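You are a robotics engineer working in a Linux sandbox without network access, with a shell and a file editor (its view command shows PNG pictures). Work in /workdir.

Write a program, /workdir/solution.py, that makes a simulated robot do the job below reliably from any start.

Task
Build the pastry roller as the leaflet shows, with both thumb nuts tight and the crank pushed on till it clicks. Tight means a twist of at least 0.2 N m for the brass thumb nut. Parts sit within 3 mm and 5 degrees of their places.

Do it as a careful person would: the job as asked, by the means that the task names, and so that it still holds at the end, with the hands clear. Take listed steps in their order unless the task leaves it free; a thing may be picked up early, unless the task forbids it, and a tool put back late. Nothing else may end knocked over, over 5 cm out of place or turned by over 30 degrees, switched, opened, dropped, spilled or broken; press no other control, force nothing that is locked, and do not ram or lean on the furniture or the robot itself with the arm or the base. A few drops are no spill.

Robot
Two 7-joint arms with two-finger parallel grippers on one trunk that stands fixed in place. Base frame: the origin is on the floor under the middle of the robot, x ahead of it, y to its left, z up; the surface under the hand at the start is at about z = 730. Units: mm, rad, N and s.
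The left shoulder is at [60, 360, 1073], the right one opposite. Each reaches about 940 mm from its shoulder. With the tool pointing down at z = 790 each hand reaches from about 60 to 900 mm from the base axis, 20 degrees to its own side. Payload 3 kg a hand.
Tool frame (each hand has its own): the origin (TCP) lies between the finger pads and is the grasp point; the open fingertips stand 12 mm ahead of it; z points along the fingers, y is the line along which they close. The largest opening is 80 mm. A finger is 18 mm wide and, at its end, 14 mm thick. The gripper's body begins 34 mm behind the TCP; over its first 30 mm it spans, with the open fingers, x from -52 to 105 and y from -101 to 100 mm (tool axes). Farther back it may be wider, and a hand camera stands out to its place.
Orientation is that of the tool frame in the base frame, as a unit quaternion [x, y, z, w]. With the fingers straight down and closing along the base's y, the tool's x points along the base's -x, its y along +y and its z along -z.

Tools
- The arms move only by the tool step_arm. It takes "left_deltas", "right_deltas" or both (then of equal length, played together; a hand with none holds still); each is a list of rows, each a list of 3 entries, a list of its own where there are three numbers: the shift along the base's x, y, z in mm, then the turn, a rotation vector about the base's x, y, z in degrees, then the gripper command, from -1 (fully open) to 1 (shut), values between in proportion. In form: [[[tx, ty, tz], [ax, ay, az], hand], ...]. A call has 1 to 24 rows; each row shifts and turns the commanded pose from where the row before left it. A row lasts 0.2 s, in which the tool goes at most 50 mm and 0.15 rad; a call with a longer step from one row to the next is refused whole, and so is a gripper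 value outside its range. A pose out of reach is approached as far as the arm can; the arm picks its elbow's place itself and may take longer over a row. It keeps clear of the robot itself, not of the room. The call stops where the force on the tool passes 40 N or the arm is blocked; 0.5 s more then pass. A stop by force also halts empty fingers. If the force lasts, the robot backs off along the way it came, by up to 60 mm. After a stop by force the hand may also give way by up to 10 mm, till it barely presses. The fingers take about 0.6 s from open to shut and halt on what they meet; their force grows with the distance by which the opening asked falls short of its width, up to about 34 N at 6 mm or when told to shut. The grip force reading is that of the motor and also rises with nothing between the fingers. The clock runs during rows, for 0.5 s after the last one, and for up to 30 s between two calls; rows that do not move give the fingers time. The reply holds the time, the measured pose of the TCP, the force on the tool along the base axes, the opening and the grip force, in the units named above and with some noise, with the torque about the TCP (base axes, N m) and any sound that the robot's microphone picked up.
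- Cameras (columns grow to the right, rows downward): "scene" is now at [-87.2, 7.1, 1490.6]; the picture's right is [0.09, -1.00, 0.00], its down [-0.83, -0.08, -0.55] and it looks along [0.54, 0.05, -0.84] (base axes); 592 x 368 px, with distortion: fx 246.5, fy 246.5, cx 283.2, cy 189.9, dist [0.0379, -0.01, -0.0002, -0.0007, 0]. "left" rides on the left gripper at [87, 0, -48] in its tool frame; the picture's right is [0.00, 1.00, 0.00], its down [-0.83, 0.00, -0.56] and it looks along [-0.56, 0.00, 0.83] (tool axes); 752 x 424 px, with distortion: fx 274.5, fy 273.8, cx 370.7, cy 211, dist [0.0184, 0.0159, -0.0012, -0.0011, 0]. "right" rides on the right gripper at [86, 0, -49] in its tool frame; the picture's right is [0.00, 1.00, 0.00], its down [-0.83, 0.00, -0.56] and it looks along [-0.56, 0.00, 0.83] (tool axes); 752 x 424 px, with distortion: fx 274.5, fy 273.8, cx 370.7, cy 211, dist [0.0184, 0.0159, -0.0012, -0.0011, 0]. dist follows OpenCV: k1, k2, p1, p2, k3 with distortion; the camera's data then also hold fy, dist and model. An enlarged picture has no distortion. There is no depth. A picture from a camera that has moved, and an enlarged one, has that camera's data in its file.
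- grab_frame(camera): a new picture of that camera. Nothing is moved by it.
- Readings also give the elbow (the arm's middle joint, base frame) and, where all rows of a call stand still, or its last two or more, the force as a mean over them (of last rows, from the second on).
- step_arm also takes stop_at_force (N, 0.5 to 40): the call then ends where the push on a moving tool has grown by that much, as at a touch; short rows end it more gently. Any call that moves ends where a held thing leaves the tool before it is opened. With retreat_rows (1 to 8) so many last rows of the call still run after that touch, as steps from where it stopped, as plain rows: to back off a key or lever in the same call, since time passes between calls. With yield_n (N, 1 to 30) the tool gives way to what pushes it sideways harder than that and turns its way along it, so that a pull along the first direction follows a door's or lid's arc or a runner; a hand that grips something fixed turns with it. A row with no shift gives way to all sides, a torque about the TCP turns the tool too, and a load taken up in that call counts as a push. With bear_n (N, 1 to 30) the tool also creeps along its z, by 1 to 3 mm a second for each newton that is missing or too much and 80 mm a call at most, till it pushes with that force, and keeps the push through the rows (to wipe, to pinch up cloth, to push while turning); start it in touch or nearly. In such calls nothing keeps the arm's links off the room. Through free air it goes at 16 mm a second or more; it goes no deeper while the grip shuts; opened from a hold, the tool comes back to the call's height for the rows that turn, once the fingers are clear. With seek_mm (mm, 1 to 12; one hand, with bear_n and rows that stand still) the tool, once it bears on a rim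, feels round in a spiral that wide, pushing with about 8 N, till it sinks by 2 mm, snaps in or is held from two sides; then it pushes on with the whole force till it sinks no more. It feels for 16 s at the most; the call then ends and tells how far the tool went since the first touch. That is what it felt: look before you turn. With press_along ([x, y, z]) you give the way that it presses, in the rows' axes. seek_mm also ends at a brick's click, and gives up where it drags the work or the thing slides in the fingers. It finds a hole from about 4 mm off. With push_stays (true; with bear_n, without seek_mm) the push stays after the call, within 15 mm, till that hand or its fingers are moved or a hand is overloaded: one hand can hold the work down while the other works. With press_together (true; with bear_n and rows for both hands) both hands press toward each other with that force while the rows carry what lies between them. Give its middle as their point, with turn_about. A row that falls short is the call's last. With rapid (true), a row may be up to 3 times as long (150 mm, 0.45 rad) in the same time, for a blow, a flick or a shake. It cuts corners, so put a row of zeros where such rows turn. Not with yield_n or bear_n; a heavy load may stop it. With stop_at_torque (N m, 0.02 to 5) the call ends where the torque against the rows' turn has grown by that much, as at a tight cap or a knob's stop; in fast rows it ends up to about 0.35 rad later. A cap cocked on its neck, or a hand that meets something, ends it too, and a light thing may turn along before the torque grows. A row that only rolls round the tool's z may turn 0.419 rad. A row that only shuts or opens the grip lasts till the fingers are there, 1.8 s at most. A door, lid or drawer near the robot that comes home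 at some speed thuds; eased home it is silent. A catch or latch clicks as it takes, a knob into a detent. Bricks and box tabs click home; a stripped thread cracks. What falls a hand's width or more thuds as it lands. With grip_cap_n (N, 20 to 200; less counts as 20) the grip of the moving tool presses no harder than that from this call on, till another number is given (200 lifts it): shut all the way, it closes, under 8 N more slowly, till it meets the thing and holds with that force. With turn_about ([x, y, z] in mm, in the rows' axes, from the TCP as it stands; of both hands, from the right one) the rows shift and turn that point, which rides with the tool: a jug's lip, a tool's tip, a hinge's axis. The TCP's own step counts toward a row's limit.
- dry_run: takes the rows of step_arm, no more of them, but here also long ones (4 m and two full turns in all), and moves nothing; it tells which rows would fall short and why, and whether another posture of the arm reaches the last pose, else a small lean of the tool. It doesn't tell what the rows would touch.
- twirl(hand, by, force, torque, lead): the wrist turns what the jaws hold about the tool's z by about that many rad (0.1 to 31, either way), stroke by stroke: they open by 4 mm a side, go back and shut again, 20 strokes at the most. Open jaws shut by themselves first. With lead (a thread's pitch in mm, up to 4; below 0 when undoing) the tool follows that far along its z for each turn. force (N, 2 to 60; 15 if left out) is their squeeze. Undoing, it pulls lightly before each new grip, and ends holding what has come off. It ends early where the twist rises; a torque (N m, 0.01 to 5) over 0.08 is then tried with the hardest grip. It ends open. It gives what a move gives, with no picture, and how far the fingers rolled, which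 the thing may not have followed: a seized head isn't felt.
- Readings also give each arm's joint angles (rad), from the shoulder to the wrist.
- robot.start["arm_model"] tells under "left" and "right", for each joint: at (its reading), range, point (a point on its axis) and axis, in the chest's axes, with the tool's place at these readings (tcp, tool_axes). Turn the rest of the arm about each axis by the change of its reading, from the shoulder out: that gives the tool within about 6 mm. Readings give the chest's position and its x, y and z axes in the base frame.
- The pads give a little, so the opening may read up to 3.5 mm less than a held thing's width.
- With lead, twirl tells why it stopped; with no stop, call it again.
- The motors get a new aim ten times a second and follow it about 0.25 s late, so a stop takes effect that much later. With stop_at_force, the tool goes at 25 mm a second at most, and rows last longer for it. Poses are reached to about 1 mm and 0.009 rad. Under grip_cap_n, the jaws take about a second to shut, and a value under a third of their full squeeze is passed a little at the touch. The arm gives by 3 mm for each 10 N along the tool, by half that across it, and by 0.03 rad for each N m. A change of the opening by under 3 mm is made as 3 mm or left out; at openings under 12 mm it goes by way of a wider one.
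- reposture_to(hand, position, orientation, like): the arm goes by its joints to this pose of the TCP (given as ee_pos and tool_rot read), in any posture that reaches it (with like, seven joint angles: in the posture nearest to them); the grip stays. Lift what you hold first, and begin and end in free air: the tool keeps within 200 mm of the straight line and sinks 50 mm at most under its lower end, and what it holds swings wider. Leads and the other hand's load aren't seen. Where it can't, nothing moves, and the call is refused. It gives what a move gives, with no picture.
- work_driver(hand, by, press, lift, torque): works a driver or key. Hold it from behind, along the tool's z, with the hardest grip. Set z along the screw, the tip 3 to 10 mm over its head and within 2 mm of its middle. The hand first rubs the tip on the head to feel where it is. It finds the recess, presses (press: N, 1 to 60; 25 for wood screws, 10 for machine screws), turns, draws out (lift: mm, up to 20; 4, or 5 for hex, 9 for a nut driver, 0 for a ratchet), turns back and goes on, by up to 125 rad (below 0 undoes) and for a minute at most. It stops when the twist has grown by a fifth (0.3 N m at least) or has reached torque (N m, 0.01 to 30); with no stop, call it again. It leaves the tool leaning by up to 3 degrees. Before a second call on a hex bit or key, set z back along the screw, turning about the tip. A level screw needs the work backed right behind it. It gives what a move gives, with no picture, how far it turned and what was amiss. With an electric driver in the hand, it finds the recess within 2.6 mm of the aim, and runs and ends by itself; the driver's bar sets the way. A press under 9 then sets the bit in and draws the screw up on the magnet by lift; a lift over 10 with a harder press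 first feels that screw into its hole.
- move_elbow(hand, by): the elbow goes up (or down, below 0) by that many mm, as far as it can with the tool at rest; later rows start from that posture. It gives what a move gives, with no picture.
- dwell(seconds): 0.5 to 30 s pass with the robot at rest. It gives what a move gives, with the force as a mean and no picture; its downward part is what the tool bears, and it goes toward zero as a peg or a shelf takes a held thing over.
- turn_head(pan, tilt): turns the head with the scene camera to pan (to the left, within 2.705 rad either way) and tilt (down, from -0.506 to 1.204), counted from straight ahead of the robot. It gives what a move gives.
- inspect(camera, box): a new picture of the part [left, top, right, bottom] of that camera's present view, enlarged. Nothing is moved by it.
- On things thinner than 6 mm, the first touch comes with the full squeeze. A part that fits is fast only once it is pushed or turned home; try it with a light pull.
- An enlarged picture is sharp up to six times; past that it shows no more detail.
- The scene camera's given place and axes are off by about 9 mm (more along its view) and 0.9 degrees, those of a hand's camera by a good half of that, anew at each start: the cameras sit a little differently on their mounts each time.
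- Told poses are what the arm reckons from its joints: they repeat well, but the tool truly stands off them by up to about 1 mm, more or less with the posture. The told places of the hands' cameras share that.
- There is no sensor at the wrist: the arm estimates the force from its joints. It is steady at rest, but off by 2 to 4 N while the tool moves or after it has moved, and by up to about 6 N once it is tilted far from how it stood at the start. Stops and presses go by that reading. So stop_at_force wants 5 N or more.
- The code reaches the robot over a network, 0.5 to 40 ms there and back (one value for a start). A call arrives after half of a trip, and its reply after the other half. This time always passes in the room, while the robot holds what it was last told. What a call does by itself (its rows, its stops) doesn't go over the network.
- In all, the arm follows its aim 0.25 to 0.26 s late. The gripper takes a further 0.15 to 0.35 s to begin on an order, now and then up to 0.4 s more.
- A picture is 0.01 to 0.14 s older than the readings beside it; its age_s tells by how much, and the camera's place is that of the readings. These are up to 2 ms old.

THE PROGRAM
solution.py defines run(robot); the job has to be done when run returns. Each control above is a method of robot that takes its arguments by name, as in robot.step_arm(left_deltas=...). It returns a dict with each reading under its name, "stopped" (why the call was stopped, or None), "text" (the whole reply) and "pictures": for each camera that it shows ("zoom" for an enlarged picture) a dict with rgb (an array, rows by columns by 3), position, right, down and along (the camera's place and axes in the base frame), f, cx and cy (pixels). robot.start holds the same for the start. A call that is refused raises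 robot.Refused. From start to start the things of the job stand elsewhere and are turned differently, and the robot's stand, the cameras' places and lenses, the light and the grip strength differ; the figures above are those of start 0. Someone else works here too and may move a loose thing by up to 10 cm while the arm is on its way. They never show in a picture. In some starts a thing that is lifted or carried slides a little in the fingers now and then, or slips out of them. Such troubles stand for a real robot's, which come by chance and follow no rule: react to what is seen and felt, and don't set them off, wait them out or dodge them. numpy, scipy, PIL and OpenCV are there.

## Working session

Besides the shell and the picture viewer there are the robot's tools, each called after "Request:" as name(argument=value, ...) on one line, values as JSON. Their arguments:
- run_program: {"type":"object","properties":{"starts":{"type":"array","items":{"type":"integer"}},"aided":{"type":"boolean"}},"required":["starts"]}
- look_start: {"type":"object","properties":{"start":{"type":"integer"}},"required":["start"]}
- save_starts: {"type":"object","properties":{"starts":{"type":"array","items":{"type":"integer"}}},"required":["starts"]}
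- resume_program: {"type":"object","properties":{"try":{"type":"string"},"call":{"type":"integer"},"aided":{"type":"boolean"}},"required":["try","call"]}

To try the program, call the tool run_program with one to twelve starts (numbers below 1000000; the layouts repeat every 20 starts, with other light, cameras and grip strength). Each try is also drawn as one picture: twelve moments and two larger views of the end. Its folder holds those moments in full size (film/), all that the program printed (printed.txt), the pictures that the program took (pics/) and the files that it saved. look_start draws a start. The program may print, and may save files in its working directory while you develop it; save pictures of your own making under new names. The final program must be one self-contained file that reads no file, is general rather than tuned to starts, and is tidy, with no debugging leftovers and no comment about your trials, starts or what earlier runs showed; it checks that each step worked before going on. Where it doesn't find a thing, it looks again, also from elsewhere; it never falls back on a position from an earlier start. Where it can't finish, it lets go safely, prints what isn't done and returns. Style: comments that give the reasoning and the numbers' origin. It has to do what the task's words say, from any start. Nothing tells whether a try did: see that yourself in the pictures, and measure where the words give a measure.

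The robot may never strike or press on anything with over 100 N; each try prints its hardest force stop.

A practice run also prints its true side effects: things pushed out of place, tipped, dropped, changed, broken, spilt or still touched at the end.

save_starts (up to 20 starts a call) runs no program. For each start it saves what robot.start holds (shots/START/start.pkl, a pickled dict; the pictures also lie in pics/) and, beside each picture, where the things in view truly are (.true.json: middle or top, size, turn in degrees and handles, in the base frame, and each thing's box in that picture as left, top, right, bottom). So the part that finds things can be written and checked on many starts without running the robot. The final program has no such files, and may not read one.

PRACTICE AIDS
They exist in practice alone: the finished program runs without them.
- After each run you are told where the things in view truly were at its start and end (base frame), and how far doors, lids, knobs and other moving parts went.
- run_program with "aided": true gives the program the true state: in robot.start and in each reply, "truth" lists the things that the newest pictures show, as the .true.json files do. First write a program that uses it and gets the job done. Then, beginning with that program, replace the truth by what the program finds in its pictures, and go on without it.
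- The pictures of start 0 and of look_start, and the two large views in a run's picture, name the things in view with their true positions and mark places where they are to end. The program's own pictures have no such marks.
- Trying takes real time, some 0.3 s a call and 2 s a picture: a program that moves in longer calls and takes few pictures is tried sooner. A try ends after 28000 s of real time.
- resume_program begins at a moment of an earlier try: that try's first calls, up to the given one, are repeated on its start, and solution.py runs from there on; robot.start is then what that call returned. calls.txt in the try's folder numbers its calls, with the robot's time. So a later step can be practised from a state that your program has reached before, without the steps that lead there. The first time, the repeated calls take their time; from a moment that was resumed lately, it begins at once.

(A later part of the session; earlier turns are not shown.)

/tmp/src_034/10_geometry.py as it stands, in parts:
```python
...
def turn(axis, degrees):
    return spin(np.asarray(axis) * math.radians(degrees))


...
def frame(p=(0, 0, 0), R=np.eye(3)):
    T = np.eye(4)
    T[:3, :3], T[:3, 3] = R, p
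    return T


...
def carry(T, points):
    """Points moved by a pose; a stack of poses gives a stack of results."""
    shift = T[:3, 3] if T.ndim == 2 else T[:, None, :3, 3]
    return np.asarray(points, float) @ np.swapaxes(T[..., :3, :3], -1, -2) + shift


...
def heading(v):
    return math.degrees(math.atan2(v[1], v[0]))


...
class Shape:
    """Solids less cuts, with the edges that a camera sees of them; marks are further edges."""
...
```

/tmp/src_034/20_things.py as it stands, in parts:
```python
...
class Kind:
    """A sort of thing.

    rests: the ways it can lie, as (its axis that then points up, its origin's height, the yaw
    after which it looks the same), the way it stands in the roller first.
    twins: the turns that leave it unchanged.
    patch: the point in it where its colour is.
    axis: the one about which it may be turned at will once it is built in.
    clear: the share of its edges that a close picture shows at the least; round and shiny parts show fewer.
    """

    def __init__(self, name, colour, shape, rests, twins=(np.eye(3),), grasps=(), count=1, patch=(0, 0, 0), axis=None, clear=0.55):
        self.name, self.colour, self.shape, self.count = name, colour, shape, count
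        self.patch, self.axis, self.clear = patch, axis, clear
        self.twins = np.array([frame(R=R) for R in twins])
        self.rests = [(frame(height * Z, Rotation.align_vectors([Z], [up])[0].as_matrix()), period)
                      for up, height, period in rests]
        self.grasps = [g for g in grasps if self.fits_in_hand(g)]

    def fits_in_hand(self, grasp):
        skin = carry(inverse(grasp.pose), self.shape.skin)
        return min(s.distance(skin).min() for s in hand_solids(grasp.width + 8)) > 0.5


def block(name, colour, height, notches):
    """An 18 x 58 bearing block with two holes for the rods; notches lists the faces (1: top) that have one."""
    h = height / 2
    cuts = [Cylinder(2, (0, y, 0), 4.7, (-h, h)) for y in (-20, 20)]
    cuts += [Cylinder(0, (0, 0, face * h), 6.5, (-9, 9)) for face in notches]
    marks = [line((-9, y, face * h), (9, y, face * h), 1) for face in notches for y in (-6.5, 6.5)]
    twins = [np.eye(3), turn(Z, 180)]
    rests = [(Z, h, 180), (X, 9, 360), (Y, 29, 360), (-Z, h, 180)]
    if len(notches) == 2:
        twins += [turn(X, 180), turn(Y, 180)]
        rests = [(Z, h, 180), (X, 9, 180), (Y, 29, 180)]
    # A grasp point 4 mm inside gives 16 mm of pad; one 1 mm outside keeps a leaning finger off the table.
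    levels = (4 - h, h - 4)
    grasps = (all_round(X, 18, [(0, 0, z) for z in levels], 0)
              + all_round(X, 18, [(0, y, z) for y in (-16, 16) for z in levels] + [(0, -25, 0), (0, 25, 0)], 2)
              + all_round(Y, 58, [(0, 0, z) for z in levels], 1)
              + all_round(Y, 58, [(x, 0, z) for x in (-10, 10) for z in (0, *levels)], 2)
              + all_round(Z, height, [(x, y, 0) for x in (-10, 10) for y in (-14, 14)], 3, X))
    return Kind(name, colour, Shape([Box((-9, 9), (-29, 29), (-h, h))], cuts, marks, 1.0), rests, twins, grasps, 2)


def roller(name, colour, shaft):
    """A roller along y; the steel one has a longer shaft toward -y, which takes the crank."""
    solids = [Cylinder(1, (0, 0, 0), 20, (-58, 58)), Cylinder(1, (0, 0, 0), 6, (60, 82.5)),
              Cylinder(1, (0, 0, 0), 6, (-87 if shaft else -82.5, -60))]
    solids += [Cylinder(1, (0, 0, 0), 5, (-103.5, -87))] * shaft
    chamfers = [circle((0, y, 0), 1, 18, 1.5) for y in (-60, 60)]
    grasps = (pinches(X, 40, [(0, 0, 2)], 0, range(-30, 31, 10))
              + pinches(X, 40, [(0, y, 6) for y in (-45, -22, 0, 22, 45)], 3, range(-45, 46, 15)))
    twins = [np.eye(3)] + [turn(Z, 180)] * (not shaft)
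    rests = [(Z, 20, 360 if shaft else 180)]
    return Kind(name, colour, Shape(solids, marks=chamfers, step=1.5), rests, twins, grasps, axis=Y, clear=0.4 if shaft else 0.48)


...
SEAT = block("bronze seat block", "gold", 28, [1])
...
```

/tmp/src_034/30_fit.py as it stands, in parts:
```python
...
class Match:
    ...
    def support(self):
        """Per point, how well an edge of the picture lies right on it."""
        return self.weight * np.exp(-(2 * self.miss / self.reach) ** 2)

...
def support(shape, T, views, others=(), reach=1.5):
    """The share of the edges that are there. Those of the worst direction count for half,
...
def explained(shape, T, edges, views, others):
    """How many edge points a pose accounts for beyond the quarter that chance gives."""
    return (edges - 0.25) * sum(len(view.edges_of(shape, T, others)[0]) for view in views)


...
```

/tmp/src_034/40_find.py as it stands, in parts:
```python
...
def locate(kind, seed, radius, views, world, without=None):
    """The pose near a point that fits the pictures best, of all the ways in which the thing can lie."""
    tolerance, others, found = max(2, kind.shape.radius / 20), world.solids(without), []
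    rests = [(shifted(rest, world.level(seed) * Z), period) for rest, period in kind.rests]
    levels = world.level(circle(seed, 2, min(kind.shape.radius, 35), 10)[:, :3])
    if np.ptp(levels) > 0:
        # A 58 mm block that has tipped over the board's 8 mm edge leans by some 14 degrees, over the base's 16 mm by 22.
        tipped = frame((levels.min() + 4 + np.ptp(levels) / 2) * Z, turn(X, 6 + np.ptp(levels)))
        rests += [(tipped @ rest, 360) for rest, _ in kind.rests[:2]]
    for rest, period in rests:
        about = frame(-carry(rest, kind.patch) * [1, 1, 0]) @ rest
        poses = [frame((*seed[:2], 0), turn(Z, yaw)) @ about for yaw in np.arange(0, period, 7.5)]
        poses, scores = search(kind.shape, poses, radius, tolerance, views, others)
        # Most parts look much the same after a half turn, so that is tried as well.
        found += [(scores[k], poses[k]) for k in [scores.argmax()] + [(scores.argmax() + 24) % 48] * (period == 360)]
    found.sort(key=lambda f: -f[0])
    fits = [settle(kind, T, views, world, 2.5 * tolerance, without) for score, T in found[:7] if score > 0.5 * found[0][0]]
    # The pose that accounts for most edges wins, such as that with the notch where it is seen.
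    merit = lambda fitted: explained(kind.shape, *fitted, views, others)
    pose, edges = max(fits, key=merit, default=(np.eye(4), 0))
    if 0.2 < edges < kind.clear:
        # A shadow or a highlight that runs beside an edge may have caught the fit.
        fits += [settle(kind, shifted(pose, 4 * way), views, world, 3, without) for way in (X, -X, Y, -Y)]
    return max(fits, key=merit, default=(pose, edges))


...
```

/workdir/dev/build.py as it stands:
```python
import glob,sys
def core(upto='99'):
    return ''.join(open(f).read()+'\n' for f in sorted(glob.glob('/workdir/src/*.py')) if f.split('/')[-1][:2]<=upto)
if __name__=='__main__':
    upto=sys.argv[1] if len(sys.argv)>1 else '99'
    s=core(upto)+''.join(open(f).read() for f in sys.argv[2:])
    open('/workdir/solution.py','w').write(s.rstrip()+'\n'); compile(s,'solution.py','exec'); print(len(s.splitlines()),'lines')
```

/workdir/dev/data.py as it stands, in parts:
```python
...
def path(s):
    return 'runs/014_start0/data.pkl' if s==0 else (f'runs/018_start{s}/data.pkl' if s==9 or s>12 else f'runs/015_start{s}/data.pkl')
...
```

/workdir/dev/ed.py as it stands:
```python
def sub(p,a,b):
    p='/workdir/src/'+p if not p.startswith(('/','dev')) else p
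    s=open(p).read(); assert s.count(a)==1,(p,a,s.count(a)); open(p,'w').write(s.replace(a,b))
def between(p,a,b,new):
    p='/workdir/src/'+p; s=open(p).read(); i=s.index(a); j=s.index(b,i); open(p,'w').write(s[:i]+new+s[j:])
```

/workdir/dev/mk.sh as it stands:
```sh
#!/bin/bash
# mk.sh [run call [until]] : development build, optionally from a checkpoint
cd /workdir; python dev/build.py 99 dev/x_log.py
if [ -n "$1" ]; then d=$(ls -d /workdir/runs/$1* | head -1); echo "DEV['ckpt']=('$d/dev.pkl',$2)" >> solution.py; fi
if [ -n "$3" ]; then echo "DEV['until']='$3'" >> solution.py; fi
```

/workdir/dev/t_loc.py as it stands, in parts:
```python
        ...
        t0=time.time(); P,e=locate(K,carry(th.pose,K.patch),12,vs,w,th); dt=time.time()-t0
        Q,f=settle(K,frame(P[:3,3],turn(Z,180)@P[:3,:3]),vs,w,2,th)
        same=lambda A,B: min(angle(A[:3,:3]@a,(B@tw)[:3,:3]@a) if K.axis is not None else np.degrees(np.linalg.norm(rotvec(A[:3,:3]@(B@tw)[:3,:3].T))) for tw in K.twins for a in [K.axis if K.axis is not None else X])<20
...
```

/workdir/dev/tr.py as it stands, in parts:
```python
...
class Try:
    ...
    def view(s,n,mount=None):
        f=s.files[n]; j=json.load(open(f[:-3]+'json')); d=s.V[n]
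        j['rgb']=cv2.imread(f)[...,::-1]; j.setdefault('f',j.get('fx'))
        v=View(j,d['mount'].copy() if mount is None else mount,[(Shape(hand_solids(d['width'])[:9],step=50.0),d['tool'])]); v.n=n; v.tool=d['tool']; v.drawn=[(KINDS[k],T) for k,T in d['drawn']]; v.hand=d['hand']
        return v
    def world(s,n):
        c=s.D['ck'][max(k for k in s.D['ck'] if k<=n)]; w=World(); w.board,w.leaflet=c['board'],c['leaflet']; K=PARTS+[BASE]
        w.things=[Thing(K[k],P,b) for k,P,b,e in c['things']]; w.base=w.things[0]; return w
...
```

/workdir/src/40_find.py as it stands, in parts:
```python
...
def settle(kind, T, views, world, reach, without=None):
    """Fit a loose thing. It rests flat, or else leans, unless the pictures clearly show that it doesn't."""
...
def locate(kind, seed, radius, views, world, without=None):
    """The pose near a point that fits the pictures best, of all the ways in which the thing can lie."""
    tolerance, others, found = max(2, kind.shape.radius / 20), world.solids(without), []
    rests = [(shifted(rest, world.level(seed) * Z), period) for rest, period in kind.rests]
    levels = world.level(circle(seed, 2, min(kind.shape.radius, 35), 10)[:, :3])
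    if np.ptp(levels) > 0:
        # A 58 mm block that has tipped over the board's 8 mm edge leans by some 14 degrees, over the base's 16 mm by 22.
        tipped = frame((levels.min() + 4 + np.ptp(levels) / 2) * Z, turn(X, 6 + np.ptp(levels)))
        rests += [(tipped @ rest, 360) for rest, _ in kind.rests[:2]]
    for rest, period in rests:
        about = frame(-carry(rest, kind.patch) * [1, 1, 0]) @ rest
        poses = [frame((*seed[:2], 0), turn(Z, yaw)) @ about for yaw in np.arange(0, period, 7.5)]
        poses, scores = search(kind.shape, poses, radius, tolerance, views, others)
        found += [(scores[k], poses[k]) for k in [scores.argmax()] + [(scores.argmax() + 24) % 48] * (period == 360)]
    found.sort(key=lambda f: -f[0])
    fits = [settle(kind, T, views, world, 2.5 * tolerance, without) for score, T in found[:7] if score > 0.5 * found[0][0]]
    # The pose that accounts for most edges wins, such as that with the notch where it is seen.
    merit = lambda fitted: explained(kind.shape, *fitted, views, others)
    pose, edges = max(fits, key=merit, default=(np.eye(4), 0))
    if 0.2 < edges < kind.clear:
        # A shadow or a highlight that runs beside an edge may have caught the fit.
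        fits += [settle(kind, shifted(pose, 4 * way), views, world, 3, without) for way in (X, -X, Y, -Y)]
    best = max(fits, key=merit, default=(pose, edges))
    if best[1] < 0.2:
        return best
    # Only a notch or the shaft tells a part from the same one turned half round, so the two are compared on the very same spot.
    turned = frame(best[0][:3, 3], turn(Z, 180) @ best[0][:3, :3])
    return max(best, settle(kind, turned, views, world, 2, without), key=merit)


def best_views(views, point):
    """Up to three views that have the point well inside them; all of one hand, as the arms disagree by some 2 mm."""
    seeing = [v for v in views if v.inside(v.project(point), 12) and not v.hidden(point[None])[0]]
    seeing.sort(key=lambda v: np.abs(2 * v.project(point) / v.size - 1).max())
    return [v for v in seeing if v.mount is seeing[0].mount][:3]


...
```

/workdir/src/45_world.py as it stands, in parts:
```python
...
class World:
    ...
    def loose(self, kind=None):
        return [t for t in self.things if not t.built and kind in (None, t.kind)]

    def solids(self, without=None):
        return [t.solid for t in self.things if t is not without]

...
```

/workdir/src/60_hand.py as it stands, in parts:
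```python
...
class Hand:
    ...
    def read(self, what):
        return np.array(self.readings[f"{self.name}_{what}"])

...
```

View /tmp/a.png

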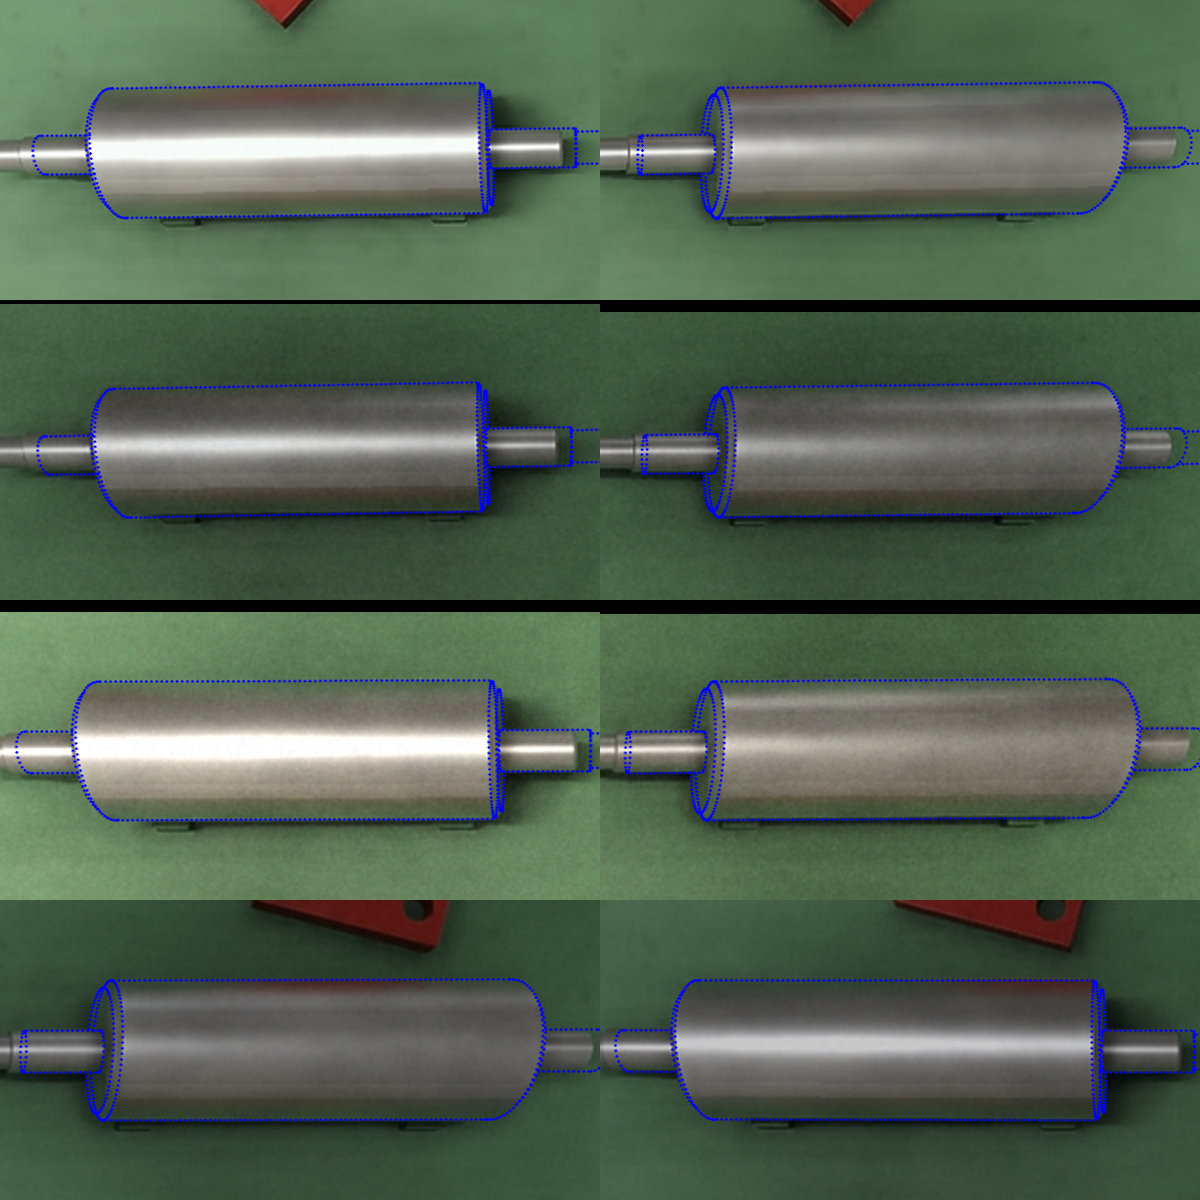

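```bash
cd /workdir; export OMP_NUM_THREADS=1; cat > /tmp/e.py <<'E'
exec(open('/workdir/dev/ed.py').read())
between('40_find.py','''    best = max(fits, key=merit, default=(pose, edges))
''','''def best_views''','''    pose, edges = max(fits, key=merit, default=(pose, edges))
    if kind.flip is None or edges < 0.2:
        return pose, edges
    # A notch or the shaft counts for less than a slightly better fit of the body, so both ways round are rated on the very same spot.
    pose = max((pose, edges), settle(kind, pose, views, world, 2, without), key=merit)[0]
    return max(((T, support(kind.shape, T, views, others)) for T in (pose, pose @ frame(R=kind.flip))), key=merit)


''')
sub('40_find.py','''        found += [(scores[k], poses[k])''','''        # Most parts look much the same after a half turn, so that is tried as well.
        found += [(scores[k], poses[k])''')
sub('20_things.py','''    patch: the point in it where its colour is.
''','''    flip: a turn that changes only a small feature of it.
    patch: the point in it where its colour is.
''')
sub('20_things.py','''grasps=(), count=1, patch=(0, 0, 0), axis=None, clear=0.55):''','''grasps=(), count=1,
                 flip=None, patch=(0, 0, 0), axis=None, clear=0.55):''')
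sub('20_things.py','''        self.patch, self.axis, self.clear = patch, axis, clear''','''        self.flip, self.patch, self.axis, self.clear = flip, patch, axis, clear''')
sub('20_things.py','''rests, twins, grasps, 2)


def roller''','''rests, twins, grasps, 2, turn(X, 180))


def roller''')
sub('20_things.py','''    return Kind(name, colour, Shape(solids, marks=chamfers, step=1.5), rests, twins, grasps, axis=Y, clear=0.4 if shaft else 0.48)''','''    shape = Shape(solids, marks=chamfers, step=1.5)
    return Kind(name, colour, shape, rests, twins, grasps, flip=turn(Z, 180), axis=Y, clear=0.4 if shaft else 0.48)''')
sub('dev/t_loc.py','''Q,f=settle(K,frame(P[:3,3],turn(Z,180)@P[:3,:3]),vs,w,2,th)''','''Q=P@frame(R=K.flip if K.flip is not None else np.eye(3)); f=support(K.shape,Q,vs,w.solids(th))''')
E
python /tmp/e.py; (python dev/t_parts.py 0 1 2 3 4 5 6 7 8 9 > /tmp/p1 2>&1 & python dev/t_parts.py 10 11 12 13 14 15 16 17 18 19 > /tmp/p2 2>&1; wait); cat /tmp/p1 /tmp/p2
```

```text
0 12 16s ['white  [ 0.  1. -0.] tilt 180/0']
1 12 20s ['crank [-3.  0.  0.] tilt 0/90', 'white  [-1.  0. -0.] tilt 180/0', 'white  [-2.  0.  0.] tilt 168/13']
2 12 17s ['white  [-1. -1. -0.] tilt 180/0']
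3 12 29s ['white  [-1. -1. -0.] tilt 180/0', 'white  [0. 0. 2.] tilt 168/13']
4 12 16s ['white  [-0.  1.  0.] tilt 180/0']
5 12 25s ['top pl [ 0. -1.  3.] tilt 2/0', 'white  [-1.  1. -0.] tilt 180/0', 'black  [-1. -2.  0.] tilt 180/0']
6 12 28s ['white  [ 1. -1.  0.] tilt 168/12', 'white  [ 1. -1.  0.] tilt 180/0']
7 12 19s []
8 12 21s ['white  [ 1. -1. -0.] tilt 180/0']
9 12 28s ['white  [ 1. -1.  1.] tilt 180/0', 'white  [ 0. -1. -0.] tilt 180/0']
10 12 20s ['white  [ 1.  0. -0.] tilt 180/0']
11 12 23s ['white  [-1. -1. -0.] tilt 180/0']
12 12 24s ['white  [ 1.  0. -0.] tilt 180/0']
13 12 28s ['white  [-1. -1. -0.] tilt 180/0', 'steel  [1. 3. 0.] tilt 0/90']
14 12 28s ['white  [ 2.  0. -0.] tilt 180/0', 'white  [1. 0. 1.] tilt 168/13']
15 12 17s ['white  [ 1. -1. -0.] tilt 180/0']
16 12 16s ['white  [1. 1. 0.] tilt 167/13']
17 12 32s ['white  [ 2. -3. -0.] tilt 0/0', 'black  [ 1. -3.  0.] tilt 0/0', 'thumb  [ 0. -3.  0.] tilt 0/0']
18 12 27s ['white  [ 1.  0. -0.] tilt 180/0', 'white  [ 1.  0. -0.] tilt 180/0']
19 12 24s ['white  [ 0.  1. -0.] tilt 180/0', 'white  [0. 0. 0.] tilt 167/13', 'top pl [-0. -0.  2.] tilt 2/14']
```

```bash
cd /workdir; export OMP_NUM_THREADS=1; (python dev/t_loc.py 034_start119 034_start120 034_start121 034_start122 > /tmp/l1 2>&1 &  python dev/t_loc.py 034_start123 034_start124 034_start125 034_start134 > /tmp/l2 2>&1; wait); cat /tmp/l1 /tmp/l2 | grep -E "margin|CHANGED|UNLIKE|Error|Trace" ; cat /tmp/l1 /tmp/l2 | wc -l
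```

```text
119 79 bronze e 0.72 was 0.72 moved 0.0   margin 381 vs 317 1.6s
119 109 bronze e 0.77 was 0.77 moved 0.0   margin 418 vs 355 1.7s
119 130 bronze e 0.75 was 0.75 moved 0.0   margin 405 vs 324 1.1s
119 156 bronze e 0.67 was 0.70 moved 0.0   margin 358 vs 292 1.3s
119 263 steel  e 0.53 was 0.54 moved 0.0   margin 263 vs 214 0.8s
119 292 black  e 0.73 was 0.73 moved 0.0   margin 364 vs 315 2.1s
119 321 black  e 0.78 was 0.78 moved 0.0   margin 408 vs 355 1.4s
120 106 bronze e 0.75 was 0.75 moved 0.0   margin 405 vs 333 1.9s
120 135 bronze e 0.74 was 0.74 moved 0.0   margin 400 vs 339 1.3s
120 245 steel  e 0.58 was 0.58 moved 0.0   margin 306 vs 250 0.8s
120 273 black  e 0.71 was 0.71 moved 0.0   margin 334 vs 301 1.2s
120 301 black  e 0.77 was 0.77 moved 0.0   margin 402 vs 337 2.1s
121 79 bronze e 0.67 was 0.67 moved 0.0   margin 355 vs 291 1.1s
121 108 bronze e 0.74 was 0.74 moved 0.0   margin 397 vs 330 1.3s
121 218 steel  e 0.52 was 0.52 moved 0.0   margin 243 vs 189 0.8s
121 245 black  e 0.76 was 0.76 moved 0.0   margin 323 vs 265 1.6s
121 276 black  e 0.72 was 0.72 moved 0.0   margin 360 vs 294 1.9s
122 79 bronze e 0.79 was 0.79 moved 0.0   margin 436 vs 379 1.9s
122 112 bronze e 0.7 was 0.70 moved 0.0   margin 385 vs 318 1.8s
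122 223 steel  e 0.59 was 0.59 moved 0.0   margin 313 vs 259 1.2s
122 252 black  e 0.78 was 0.78 moved 0.0   margin 405 vs 346 1.2s
122 342 black  e 0.73 was 0.73 moved 0.0   margin 349 vs 299 1.1s
123 80 bronze e 0.77 was 0.77 moved 0.0   margin 421 vs 349 1.2s
123 111 bronze e 0.63 was 0.78 moved 0.0   margin 328 vs 269 1.2s
123 224 steel  e 0.58 was 0.52 moved 0.0 CHANGED  margin 295 vs 241 0.8s
123 253 black  e 0.79 was 0.79 moved 0.0   margin 417 vs 374 2.2s
123 284 black  e 0.72 was 0.75 moved 0.0   margin 359 vs 336 1.4s
124 82 bronze e 0.72 was 0.72 moved 0.0   margin 399 vs 335 1.9s
124 164 bronze e 0.69 was 0.65 moved 0.0   margin 357 vs 295 1.8s
124 281 steel  e 0.57 was 0.57 moved 0.0   margin 317 vs 254 0.7s
124 312 black  e 0.72 was 0.73 moved 0.0   margin 340 vs 285 1.1s
124 340 black  e 0.66 was 0.66 moved 0.0   margin 316 vs 265 1.2s
125 80 bronze e 0.69 was 0.68 moved 0.2   margin 353 vs 292 1.2s
125 108 bronze e 0.78 was 0.78 moved 0.0   margin 429 vs 367 1.7s
125 217 steel  e 0.54 was 0.54 moved 0.0   margin 267 vs 206 0.8s
125 247 black  e 0.83 was 0.83 moved 0.0   margin 446 vs 382 2.0s
125 276 black  e 0.75 was 0.71 moved 0.0   margin 360 vs 314 1.8s
134 102 bronze e 0.69 was 0.74 moved 0.0   margin 374 vs 304 1.3s
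134 133 bronze e 0.74 was 0.76 moved 0.0   margin 397 vs 334 1.4s
134 244 steel  e 0.6 was 0.59 moved 0.0   margin 328 vs 272 0.8s
134 273 black  e 0.76 was 0.76 moved 0.0   margin 394 vs 331 1.3s
134 302 black  e 0.76 was 0.76 moved 0.0   margin 317 vs 261 1.2s
120
```

```bash
cd /workdir; export OMP_NUM_THREADS=1; grep -E "^ *111 " runs/034_start123/log.txt; cat > /tmp/t1.py <<'E'
import sys; sys.path.insert(0,'/workdir/dev')
exec(open('/workdir/dev/tr.py').read().split("if __name__")[0])
t=Try('034_start123'); w=t.world(111); vs=[t.view(109),t.view(111)]
th=w.loose(SEAT)[0]; print(th.pose); old=[T for k,T in vs[0].drawn if k is SEAT][0]; print(old, support(SEAT.shape,old,vs,w.solids(th)))
_s=settle
def settle(kind,T,views,world,reach,without=None):
    r=_s(kind,T,views,world,reach,without); print('settle from',T[:3,3],T[2,:3],'->',r[0][:3,3],r[0][2,:3],round(heading(r[0][:3,1]),1),round(r[1],2),round(explained(kind.shape,*r,views,world.solids(without)))); return r
P,e=locate(SEAT,carry(th.pose,SEAT.patch),12,vs,w,th); print(P,e)
E
python /tmp/t1.py
```

```text
 111   183s   383r   locate bronze seat block [380.7  31.3 752.1] tilt 0 edges 0.78 [107, 111]
 111   183s   386r plan bronze seat block [380.7  31.3 752.1] right w 18 lean 0 cost 2.4 -> left bronze seat blockTraceback (most recent call last):
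  File "/tmp/t1.py", line 3, in <module>
    t=Try('034_start123'); w=t.world(111); vs=[t.view(109),t.view(111)]
                                               ~~~~~~^^^^^
  File "<string>", line 13, in view
KeyError: 109
```

```bash
cd /workdir; export OMP_NUM_THREADS=1; sed -i 's/t.view(109)/t.view(107)/' /tmp/t1.py; python /tmp/t1.py
```

```text
[[  1.    -0.07  -0.   382.1 ]
 [  0.07   1.    -0.    30.96]
 [  0.     0.     1.   752.03]
 [  0.     0.     0.     1.  ]]
[[  1.    -0.07   0.   380.7 ]
 [  0.07   1.     0.    31.27]
 [ -0.    -0.     1.   752.05]
 [  0.     0.     0.     1.  ]] 0.6337532936605312
settle from [380.77  32.3  752.  ] [ 0.  0. -1.] -> [380.7   31.26 752.05] [ 0. -0. -1.] 94.2 0.74 378
settle from [380.77  32.3  752.  ] [0. 0. 1.] -> [380.7   31.27 752.05] [-0. -0.  1.] 94.2 0.78 455
settle from [378.1  32.3 747. ] [1. 0. 0.] -> [375.72  30.84 747.02] [ 1.  0. -0.] 94.2 0.27 15
settle from [380.7   31.27 752.05] [-0. -0.  1.] -> [380.7   31.27 752.05] [-0. -0.  1.] 94.2 0.78 455
[[  1.    -0.07   0.   380.7 ]
 [  0.07   1.     0.    31.27]
 [ -0.    -0.     1.   752.05]
 [  0.     0.     0.     1.  ]] 0.6337532936605312
```

```bash
cd /workdir; export OMP_NUM_THREADS=1; cat > /tmp/e.py <<'E'
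exec(open('/workdir/dev/ed.py').read())
between('40_find.py','''    pose = max((pose, edges), settle(kind, pose, views, world, 2, without), key=merit)[0]
''','''def best_views''','''    pose, edges = max((pose, edges), settle(kind, pose, views, world, 2, without), key=merit)
    return max(pose, pose @ frame(R=kind.flip), key=lambda T: merit((T, support(kind.shape, T, views, others)))), edges


''')
E
python /tmp/e.py; sed -n 138,175p src/40_find.py;  (python dev/t_loc.py 034_start119 034_start120 034_start121 034_start122 > /tmp/l1 2>&1 &  python dev/t_loc.py 034_start123 034_start124 034_start125 034_start134 > /tmp/l2 2>&1; wait); cat /tmp/l1 /tmp/l2 | grep -E "CHANGED|UNLIKE|Error|Trace"; python dev/t_parts.py 5 7 12 14 17
```

```text
        pose = pose @ frame(R=turn(Y, math.degrees(math.atan2(pose[2, 0], pose[2, 2]))))
    # Nothing lies in the board, whatever the pictures say.
    skin = carry(pose, kind.shape.skin)
    return shifted(pose, max((world.ground(skin, -2) - skin[:, 2]).max(), 0) * Z), edges


def locate(kind, seed, radius, views, world, without=None):
    """The pose near a point that fits the pictures best, of all the ways in which the thing can lie."""
    tolerance, others, found = max(2, kind.shape.radius / 20), world.solids(without), []
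    rests = [(shifted(rest, world.level(seed) * Z), period) for rest, period in kind.rests]
    levels = world.level(circle(seed, 2, min(kind.shape.radius, 35), 10)[:, :3])
    if np.ptp(levels) > 0:
        # A 58 mm block that has tipped over the board's 8 mm edge leans by some 14 degrees, over the base's 16 mm by 22.
        tipped = frame((levels.min() + 4 + np.ptp(levels) / 2) * Z, turn(X, 6 + np.ptp(levels)))
        rests += [(tipped @ rest, 360) for rest, _ in kind.rests[:2]]
    for rest, period in rests:
        about = frame(-carry(rest, kind.patch) * [1, 1, 0]) @ rest
        poses = [frame((*seed[:2], 0), turn(Z, yaw)) @ about for yaw in np.arange(0, period, 7.5)]
        poses, scores = search(kind.shape, poses, radius, tolerance, views, others)
        # Most parts look much the same after a half turn, so that is tried as well.
        found += [(scores[k], poses[k]) for k in [scores.argmax()] + [(scores.argmax() + 24) % 48] * (period == 360)]
    found.sort(key=lambda f: -f[0])
    fits = [settle(kind, T, views, world, 2.5 * tolerance, without) for score, T in found[:7] if score > 0.5 * found[0][0]]
    # The pose that accounts for most edges wins, such as that with the notch where it is seen.
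    merit = lambda fitted: explained(kind.shape, *fitted, views, others)
    pose, edges = max(fits, key=merit, default=(np.eye(4), 0))
    if 0.2 < edges < kind.clear:
        # A shadow or a highlight that runs beside an edge may have caught the fit.
        fits += [settle(kind, shifted(pose, 4 * way), views, world, 3, without) for way in (X, -X, Y, -Y)]
    pose, edges = max(fits, key=merit, default=(pose, edges))
    if kind.flip is None or edges < 0.2:
        return pose, edges
    # A notch or the shaft counts for less than a slightly better fit of the body, so both ways round are rated on the very same spot.
    pose, edges = max((pose, edges), settle(kind, pose, views, world, 2, without), key=merit)
    return max(pose, pose @ frame(R=kind.flip), key=lambda T: merit((T, support(kind.shape, T, views, others)))), edges


def best_views(views, point):
123 224 steel  e 0.52 was 0.52 moved 0.0 CHANGED  margin 244 vs 241 0.9s
5 12 25s ['top pl [ 0. -1.  3.] tilt 2/0', 'white  [-1.  1. -0.] tilt 180/0', 'black  [-1. -2.  0.] tilt 180/0']
7 12 20s []
12 12 23s ['white  [ 1.  0. -0.] tilt 180/0']
14 12 19s ['white  [1. 0. 1.] tilt 168/13', 'white  [ 2.  0. -0.] tilt 180/0']
17 12 18s ['white  [ 2. -3. -0.] tilt 0/0', 'black  [ 1. -3.  0.] tilt 0/0', 'thumb  [ 0. -3.  0.] tilt 0/0']
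```

```bash
cd /workdir; bash dev/mk.sh
```

```text
2139 lines
```

Request:
run_program(starts=[126,127,128,129,130,131,132,133])

```text
start 126: the program ran to its end; ended at 1335 s after 632 calls; force stops 0; side effects: none; picture: runs/035_start126/film.png
truly, at the start (base frame, mm): bronze seat block middle [579.0, -314.0, 749.0], turned 91.0 degrees; bronze seat block middle [338.0, -93.0, 752.0], turned 6.0 degrees; white spacer block middle [573.0, -379.0, 757.0], turned -147.0 degrees; white spacer block middle [526.0, -209.0, 759.0], turned 15.0 degrees; black cover block middle [232.0, -64.0, 751.0], turned 124.0 degrees; black cover block middle [380.0, -412.0, 751.0], turned 119.0 degrees; wooden roller middle [511.0, 262.0, 758.0], turned 180.0 degrees; steel drive roller middle [421.0, 251.0, 758.0], turned 180.0 degrees; red top plate middle [279.0, 179.0, 750.0], turned -26.0 degrees; brass thumb nut middle [396.0, -137.0, 748.0], turned -61.0 degrees; brass thumb nut middle [503.0, -313.0, 748.0], turned 99.0 degrees; roller crank middle [321.0, -341.0, 749.0], turned 0.0 degrees; roller leaflet middle [716.0, 40.0, 863.0], turned -94.0 degrees; roller base middle [425.0, 7.0, 806.0], turned -90.0 degrees; green prep board middle [395.0, -13.0, 737.0], turned -90.0 degrees
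truly, at the end (base frame, mm): bronze seat block middle [424.0, 78.0, 768.0], turned -89.0 degrees; bronze seat block middle [426.0, -62.0, 768.0], turned -89.0 degrees; white spacer block middle [426.0, -62.0, 803.0], turned 90.0 degrees; white spacer block middle [424.0, 78.0, 803.0], turned -90.0 degrees; black cover block middle [426.0, -62.0, 836.0], turned 91.0 degrees; black cover block middle [424.0, 77.0, 836.0], turned -89.0 degrees; wooden roller middle [425.0, 7.0, 782.0], turned -179.0 degrees; steel drive roller middle [424.0, -3.0, 823.0], turned -179.0 degrees; red top plate middle [424.0, 8.0, 861.0], turned -89.0 degrees; brass thumb nut middle [445.0, -62.0, 865.0], turned -74.0 degrees; brass thumb nut middle [404.0, 78.0, 865.0], turned -135.0 degrees; roller crank middle [427.0, -112.0, 797.0], turned 1.0 degrees
Trying again: the bronze seat block has slipped out.
The pastry roller is built.

start 127: the program ran to its end; ended at 1291 s after 612 calls; force stops 0; side effects: none; picture: runs/035_start127/film.png
truly, at the start (base frame, mm): bronze seat block middle [517.0, -449.0, 752.0], turned 20.0 degrees; bronze seat block middle [392.0, -360.0, 752.0], turned -7.0 degrees; white spacer block middle [302.0, 25.0, 759.0], turned 54.0 degrees; white spacer block middle [429.0, -255.0, 759.0], turned -158.0 degrees; black cover block middle [267.0, -453.0, 751.0], turned 76.0 degrees; black cover block middle [518.0, -58.0, 751.0], turned 31.0 degrees; wooden roller middle [511.0, 212.0, 758.0], turned 180.0 degrees; steel drive roller middle [421.0, 201.0, 758.0], turned 180.0 degrees; red top plate middle [298.0, 164.0, 750.0], turned 46.0 degrees; brass thumb nut middle [320.0, -224.0, 748.0], turned 72.0 degrees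; brass thumb nut middle [235.0, -183.0, 748.0], turned 42.0 degrees; roller crank middle [321.0, -391.0, 749.0], turned 0.0 degrees; roller base middle [425.0, -43.0, 806.0], turned -90.0 degrees; green prep board middle [395.0, -63.0, 737.0], turned -90.0 degrees; roller leaflet middle [729.0, -44.0, 863.0], turned -96.0 degrees
truly, at the end (base frame, mm): bronze seat block middle [426.0, 27.0, 768.0], turned 90.0 degrees; bronze seat block middle [425.0, -114.0, 768.0], turned -91.0 degrees; white spacer block middle [426.0, 27.0, 803.0], turned 90.0 degrees; white spacer block middle [425.0, -113.0, 803.0], turned 90.0 degrees; black cover block middle [425.0, -114.0, 836.0], turned 90.0 degrees; black cover block middle [426.0, 27.0, 836.0], turned 90.0 degrees; wooden roller middle [426.0, -43.0, 782.0], turned 180.0 degrees; steel drive roller middle [425.0, -55.0, 823.0], turned 180.0 degrees; red top plate middle [424.0, -44.0, 861.0], turned 90.0 degrees; brass thumb nut middle [445.0, -113.0, 865.0], turned 23.0 degrees; brass thumb nut middle [405.0, 27.0, 865.0], turned 168.0 degrees; roller crank middle [425.0, -164.0, 797.0], turned 178.0 degrees
Trying again: the left camera can't get there.
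Trying again: the right camera can't get there.
Trying again: the left camera can't get there.
Trying again: the top plate isn't seen clearly where it was.
Trying again: the thumb nut isn't seen clearly where it was.
The pastry roller is built.

start 128: the program ran to its end; ended at 1382 s after 518 calls; force stops 0; side effects: none; picture: runs/035_start128/film.png
truly, at the start (base frame, mm): bronze seat block middle [455.0, -111.0, 752.0], turned -90.0 degrees; bronze seat block middle [357.0, -421.0, 750.0], turned -37.0 degrees; white spacer block middle [547.0, -130.0, 759.0], turned -148.0 degrees; white spacer block middle [552.0, -219.0, 759.0], turned -34.0 degrees; black cover block middle [291.0, -222.0, 751.0], turned -11.0 degrees; black cover block middle [596.0, -43.0, 751.0], turned -171.0 degrees; wooden roller middle [561.0, 262.0, 758.0], turned 180.0 degrees; steel drive roller middle [471.0, 251.0, 758.0], turned 180.0 degrees; red top plate middle [317.0, 188.0, 750.0], turned -61.0 degrees; brass thumb nut middle [534.0, -388.0, 748.0], turned 174.0 degrees; brass thumb nut middle [388.0, -222.0, 748.0], turned 120.0 degrees; roller crank middle [371.0, -341.0, 749.0], turned 0.0 degrees; roller leaflet middle [776.0, 20.0, 863.0], turned -88.0 degrees; roller base middle [475.0, 7.0, 806.0], turned -90.0 degrees; green prep board middle [445.0, -13.0, 737.0], turned -90.0 degrees
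truly, at the end (base frame, mm): bronze seat block middle [475.0, 78.0, 768.0], turned -90.0 degrees; bronze seat block middle [474.0, -63.0, 768.0], turned -90.0 degrees; white spacer block middle [474.0, -63.0, 803.0], turned -90.0 degrees; white spacer block middle [475.0, 77.0, 803.0], turned 90.0 degrees; black cover block middle [474.0, -63.0, 836.0], turned 90.0 degrees; black cover block middle [474.0, 77.0, 836.0], turned 90.0 degrees; wooden roller middle [475.0, 6.0, 782.0], turned 180.0 degrees; steel drive roller middle [474.0, -3.0, 823.0], turned 180.0 degrees; red top plate middle [474.0, 7.0, 861.0], turned -90.0 degrees; brass thumb nut middle [454.0, 77.0, 865.0], turned -107.0 degrees; brass thumb nut middle [494.0, -63.0, 865.0], turned -140.0 degrees; roller crank middle [474.0, -113.0, 797.0], turned 0.0 degrees
The pastry roller is built.

start 129: the program ran to its end; ended at 2310 s after 943 calls; force stops 0; side effects: none; picture: runs/035_start129/film.png
truly, at the start (base frame, mm): bronze seat block middle [564.0, -208.0, 752.0], turned -150.0 degrees; bronze seat block middle [821.0, -264.0, 751.0], turned -131.0 degrees; white spacer block middle [780.0, -40.0, 759.0], turned 76.0 degrees; white spacer block middle [500.0, -122.0, 759.0], turned -156.0 degrees; black cover block middle [677.0, -74.0, 751.0], turned -58.0 degrees; black cover block middle [722.0, -369.0, 750.0], turned 53.0 degrees; wooden roller middle [761.0, 312.0, 758.0], turned 180.0 degrees; steel drive roller middle [671.0, 301.0, 758.0], turned 180.0 degrees; red top plate middle [548.0, 36.0, 750.0], turned -83.0 degrees; brass thumb nut middle [489.0, -297.0, 748.0], turned -92.0 degrees; brass thumb nut middle [836.0, -342.0, 743.0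], turned 93.0 degrees; roller crank middle [571.0, -291.0, 749.0], turned 0.0 degrees; roller base middle [675.0, 57.0, 806.0], turned -90.0 degrees; green prep board middle [645.0, 37.0, 737.0], turned -90.0 degrees
truly, at the end (base frame, mm): bronze seat block middle [675.0, -14.0, 768.0], turned -91.0 degrees; bronze seat block middle [676.0, 126.0, 768.0], turned -91.0 degrees; white spacer block middle [676.0, 127.0, 803.0], turned 90.0 degrees; white spacer block middle [675.0, -13.0, 803.0], turned -91.0 degrees; black cover block middle [675.0, -13.0, 836.0], turned 89.0 degrees; black cover block middle [677.0, 126.0, 836.0], turned 89.0 degrees; wooden roller middle [675.0, 56.0, 782.0], turned 179.0 degrees; steel drive roller middle [676.0, 45.0, 823.0], turned 179.0 degrees; red top plate middle [676.0, 57.0, 861.0], turned -91.0 degrees; brass thumb nut middle [695.0, -14.0, 865.0], turned -27.0 degrees; brass thumb nut middle [901.0, -216.0, 743.0], turned -94.0 degrees; roller crank middle [571.0, -291.0, 749.0], turned 0.0 degrees
ying again: no thumb nut was found.
Trying again: the right camera can't get there.
Trying again: the left camera can't get there.
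Trying again: no hand can get at the thumb nut.
Trying again: the right camera can't get there.
Trying again: the left camera can't get there.
Trying again: no hand can get at the thumb nut.
Trying again: the right camera can't get there.
Trying again: the left camera can't get there.
Trying again: no hand can get at the thumb nut.
Trying again: the right camera can't get there.
Trying again: the left camera can't get there.
Trying again: no hand can get at the thumb nut.
Trying again: the right camera can't get there.
Trying again: the left camera can't get there.
Trying again: no hand can get at the thumb nut.
Trying again: the right camera can't get there.
Trying again: the left camera can't get there.
Trying again: no hand can get at the thumb nut.
Trying again: the right camera can't get there.
Trying again: the left camera can't get there.
Trying again: no hand can get at the thumb nut.
Trying again: the right camera can't get there.
Trying again: the left camera can't get there.
Trying again: no hand can get at the thumb nut.
Trying again: the right camera can't get there.
Trying again: the left camera can't get there.
Trying again: no hand can get at the thumb nut.
Trying again: the right camera can't get there.
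Trying again: the left camera can't get there.
Trying again: no hand can get at the thumb nut.
Trying again: the right camera can't get there.
Trying again: the left camera can't get there.
Trying again: no hand can get at the thumb nut.
Trying again: the right camera can't get there.
Trying again: the left camera can't get there.
Trying again: no hand can get at the thumb nut.
Trying again: the right camera can't get there.
Trying again: the left camera can't get there.
Trying again: no hand can get at the thumb nut.
Trying again: the right camera can't get there.
Trying again: the left camera can't get there.
Trying again: no hand can get at the thumb nut.
Trying again: the right camera can't get there.
Trying again: the left camera can't get there.
Trying again: no hand can get at the thumb nut.
Trying again: the right camera can't get there.
Trying again: the left camera can't get there.
Trying again: no hand can get at the thumb nut.
Trying again: the right camera can't get there.
Trying again: the left camera can't get there.
Trying again: no hand can get at the thumb nut.
Not done: left thumb nut, crank.

start 130: the program ran to its end; ended at 1287 s after 625 calls; force stops 0; side effects: none; picture: runs/035_start130/film.png
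truly, at the start (base frame, mm): bronze seat block middle [469.0, 39.0, 752.0], turned -1.0 degrees; bronze seat block middle [485.0, -211.0, 752.0], turned -67.0 degrees; white spacer block middle [655.0, -200.0, 759.0], turned -4.0 degrees; white spacer block middle [398.0, -231.0, 759.0], turned 98.0 degrees; black cover block middle [563.0, -107.0, 751.0], turned -102.0 degrees; black cover block middle [575.0, -309.0, 751.0], turned 101.0 degrees; wooden roller middle [661.0, 312.0, 758.0], turned 180.0 degrees; steel drive roller middle [571.0, 301.0, 758.0], turned 180.0 degrees; red top plate middle [389.0, 179.0, 750.0], turned -80.0 degrees; brass thumb nut middle [391.0, -317.0, 748.0], turned 11.0 degrees; brass thumb nut middle [357.0, -171.0, 743.0], turned -90.0 degrees; roller crank middle [471.0, -291.0, 749.0], turned 0.0 degrees; roller base middle [575.0, 57.0, 806.0], turned -90.0 degrees; roller leaflet middle [863.0, 130.0, 863.0], turned -90.0 degrees; green prep board middle [545.0, 37.0, 737.0], turned -90.0 degrees
truly, at the end (base frame, mm): bronze seat block middle [574.0, 127.0, 768.0], turned -90.0 degrees; bronze seat block middle [575.0, -13.0, 768.0], turned 91.0 degrees; white spacer block middle [575.0, -13.0, 803.0], turned -90.0 degrees; white spacer block middle [574.0, 127.0, 803.0], turned -90.0 degrees; black cover block middle [574.0, 127.0, 836.0], turned -90.0 degrees; black cover block middle [575.0, -13.0, 836.0], turned 90.0 degrees; wooden roller middle [575.0, 58.0, 782.0], turned -179.0 degrees; steel drive roller middle [574.0, 47.0, 823.0], turned -180.0 degrees; red top plate middle [574.0, 57.0, 861.0], turned -90.0 degrees; brass thumb nut middle [554.0, 127.0, 865.0], turned 132.0 degrees; brass thumb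 nut middle [595.0, -13.0, 865.0], turned 162.0 degrees; roller crank middle [575.0, -63.0, 797.0], turned 179.0 degrees
Trying again: the thumb nut isn't seen clearly where it was.
Trying again: the right thumb nut isn't seen on its rod.
The pastry roller is built.

start 131: the program ran to its end; ended at 1238 s after 574 calls; force stops 0; side effects: none; picture: runs/035_start131/film.png
truly, at the start (base frame, mm): bronze seat block middle [736.0, -87.0, 752.0], turned -38.0 degrees; bronze seat block middle [722.0, -6.0, 752.0], turned 45.0 degrees; white spacer block middle [608.0, -401.0, 759.0], turned 87.0 degrees; white spacer block middle [497.0, -152.0, 759.0], turned 160.0 degrees; black cover block middle [424.0, -35.0, 749.0], turned 65.0 degrees; black cover block middle [608.0, -332.0, 751.0], turned -56.0 degrees; wooden roller middle [711.0, 262.0, 758.0], turned 180.0 degrees; steel drive roller middle [621.0, 251.0, 758.0], turned 180.0 degrees; red top plate middle [495.0, 329.0, 750.0], turned -112.0 degrees; brass thumb nut middle [435.0, -312.0, 748.0], turned 52.0 degrees; brass thumb nut middle [758.0, -362.0, 748.0], turned -20.0 degrees; roller crank middle [521.0, -341.0, 749.0], turned 0.0 degrees; roller base middle [625.0, 7.0, 806.0], turned -90.0 degrees; green prep board middle [595.0, -13.0, 737.0], turned -90.0 degrees; roller leaflet middle [908.0, -63.0, 863.0], turned -88.0 degrees
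truly, at the end (base frame, mm): bronze seat block middle [625.0, -63.0, 768.0], turned 91.0 degrees; bronze seat block middle [624.0, 77.0, 768.0], turned 90.0 degrees; white spacer block middle [625.0, 77.0, 803.0], turned -90.0 degrees; white spacer block middle [626.0, -63.0, 803.0], turned 90.0 degrees; black cover block middle [625.0, 77.0, 836.0], turned -90.0 degrees; black cover block middle [626.0, -63.0, 836.0], turned -89.0 degrees; wooden roller middle [625.0, 7.0, 782.0], turned -180.0 degrees; steel drive roller middle [625.0, -3.0, 823.0], turned -180.0 degrees; red top plate middle [625.0, 6.0, 861.0], turned 90.0 degrees; brass thumb nut middle [645.0, -63.0, 865.0], turned -107.0 degrees; brass thumb nut middle [604.0, 77.0, 865.0], turned -81.0 degrees; roller crank middle [626.0, -112.0, 797.0], turned 1.0 degrees
Trying again: the fingers didn't shut on the thumb nut as planned.
Trying again: the thumb nut isn't seen clearly where it was.
The pastry roller is built.

start 132: the program ran to its end; ended at 1128 s after 535 calls; force stops 0; side effects: none; picture: runs/035_start132/film.png
truly, at the start (base frame, mm): bronze seat block middle [456.0, -246.0, 752.0], turned -101.0 degrees; bronze seat block middle [287.0, -116.0, 752.0], turned 82.0 degrees; white spacer block middle [513.0, -409.0, 751.0], turned 88.0 degrees; white spacer block middle [266.0, -50.0, 759.0], turned -164.0 degrees; black cover block middle [361.0, -161.0, 751.0], turned 111.0 degrees; black cover block middle [204.0, -121.0, 739.0], turned 173.0 degrees; wooden roller middle [511.0, 312.0, 758.0], turned 180.0 degrees; steel drive roller middle [421.0, 301.0, 758.0], turned 180.0 degrees; red top plate middle [253.0, 223.0, 750.0], turned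 -101.0 degrees; brass thumb nut middle [241.0, -227.0, 748.0], turned 170.0 degrees; brass thumb nut middle [530.0, -36.0, 748.0], turned -135.0 degrees; roller crank middle [321.0, -291.0, 749.0], turned 0.0 degrees; roller leaflet middle [714.0, 22.0, 863.0], turned -93.0 degrees; roller base middle [425.0, 57.0, 806.0], turned -90.0 degrees; green prep board middle [395.0, 37.0, 737.0], turned -90.0 degrees
truly, at the end (base frame, mm): bronze seat block middle [424.0, 127.0, 768.0], turned 91.0 degrees; bronze seat block middle [425.0, -12.0, 768.0], turned 90.0 degrees; white spacer block middle [425.0, 127.0, 803.0], turned -89.0 degrees; white spacer block middle [425.0, -12.0, 803.0], turned -89.0 degrees; black cover block middle [425.0, -12.0, 836.0], turned -90.0 degrees; black cover block middle [424.0, 128.0, 836.0], turned 91.0 degrees; wooden roller middle [425.0, 57.0, 782.0], turned -180.0 degrees; steel drive roller middle [425.0, 48.0, 823.0], turned -180.0 degrees; red top plate middle [424.0, 58.0, 861.0], turned -90.0 degrees; brass thumb nut middle [445.0, -12.0, 865.0], turned 108.0 degrees; brass thumb nut middle [404.0, 127.0, 865.0], turned -107.0 degrees; roller crank middle [425.0, -62.0, 797.0], turned 179.0 degrees
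The pastry roller is built.

start 133: the program ran to its end; ended at 1375 s after 610 calls; force stops 0; side effects: none; picture: runs/035_start133/film.png
truly, at the start (base frame, mm): bronze seat block middle [476.0, -141.0, 752.0], turned 142.0 degrees; bronze seat block middle [595.0, -141.0, 752.0], turned 177.0 degrees; white spacer block middle [609.0, -15.0, 759.0], turned 173.0 degrees; white spacer block middle [386.0, -125.0, 759.0], turned 79.0 degrees; black cover block middle [659.0, -328.0, 751.0], turned 58.0 degrees; black cover block middle [659.0, -424.0, 749.0], turned -140.0 degrees; wooden roller middle [611.0, 262.0, 758.0], turned -180.0 degrees; steel drive roller middle [521.0, 251.0, 758.0], turned 180.0 degrees; red top plate middle [358.0, 45.0, 750.0], turned 79.0 degrees; brass thumb nut middle [605.0, -247.0, 748.0], turned -167.0 degrees; brass thumb nut middle [501.0, -255.0, 748.0], turned 90.0 degrees; roller crank middle [422.0, -341.0, 749.0], turned 0.0 degrees; roller leaflet middle [811.0, 37.0, 863.0], turned -95.0 degrees; roller base middle [525.0, 7.0, 806.0], turned -90.0 degrees; green prep board middle [495.0, -13.0, 737.0], turned -90.0 degrees
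truly, at the end (base frame, mm): bronze seat block middle [526.0, 77.0, 768.0], turned 90.0 degrees; bronze seat block middle [524.0, -64.0, 768.0], turned -90.0 degrees; white spacer block middle [525.0, -63.0, 803.0], turned -90.0 degrees; white spacer block middle [526.0, 77.0, 803.0], turned -91.0 degrees; black cover block middle [525.0, -64.0, 836.0], turned -90.0 degrees; black cover block middle [526.0, 77.0, 836.0], turned -91.0 degrees; wooden roller middle [525.0, 7.0, 782.0], turned 179.0 degrees; steel drive roller middle [525.0, -4.0, 823.0], turned 180.0 degrees; red top plate middle [525.0, 7.0, 861.0], turned 90.0 degrees; brass thumb nut middle [545.0, -63.0, 865.0], turned -112.0 degrees; brass thumb nut middle [505.0, 77.0, 865.0], turned -53.0 degrees; roller crank middle [524.0, -114.0, 797.0], turned 1.0 degrees
Trying again: the thumb nut doesn't lie as it did.
Trying again: the left thumb nut isn't seen on its rod.
The pastry roller is built.
```

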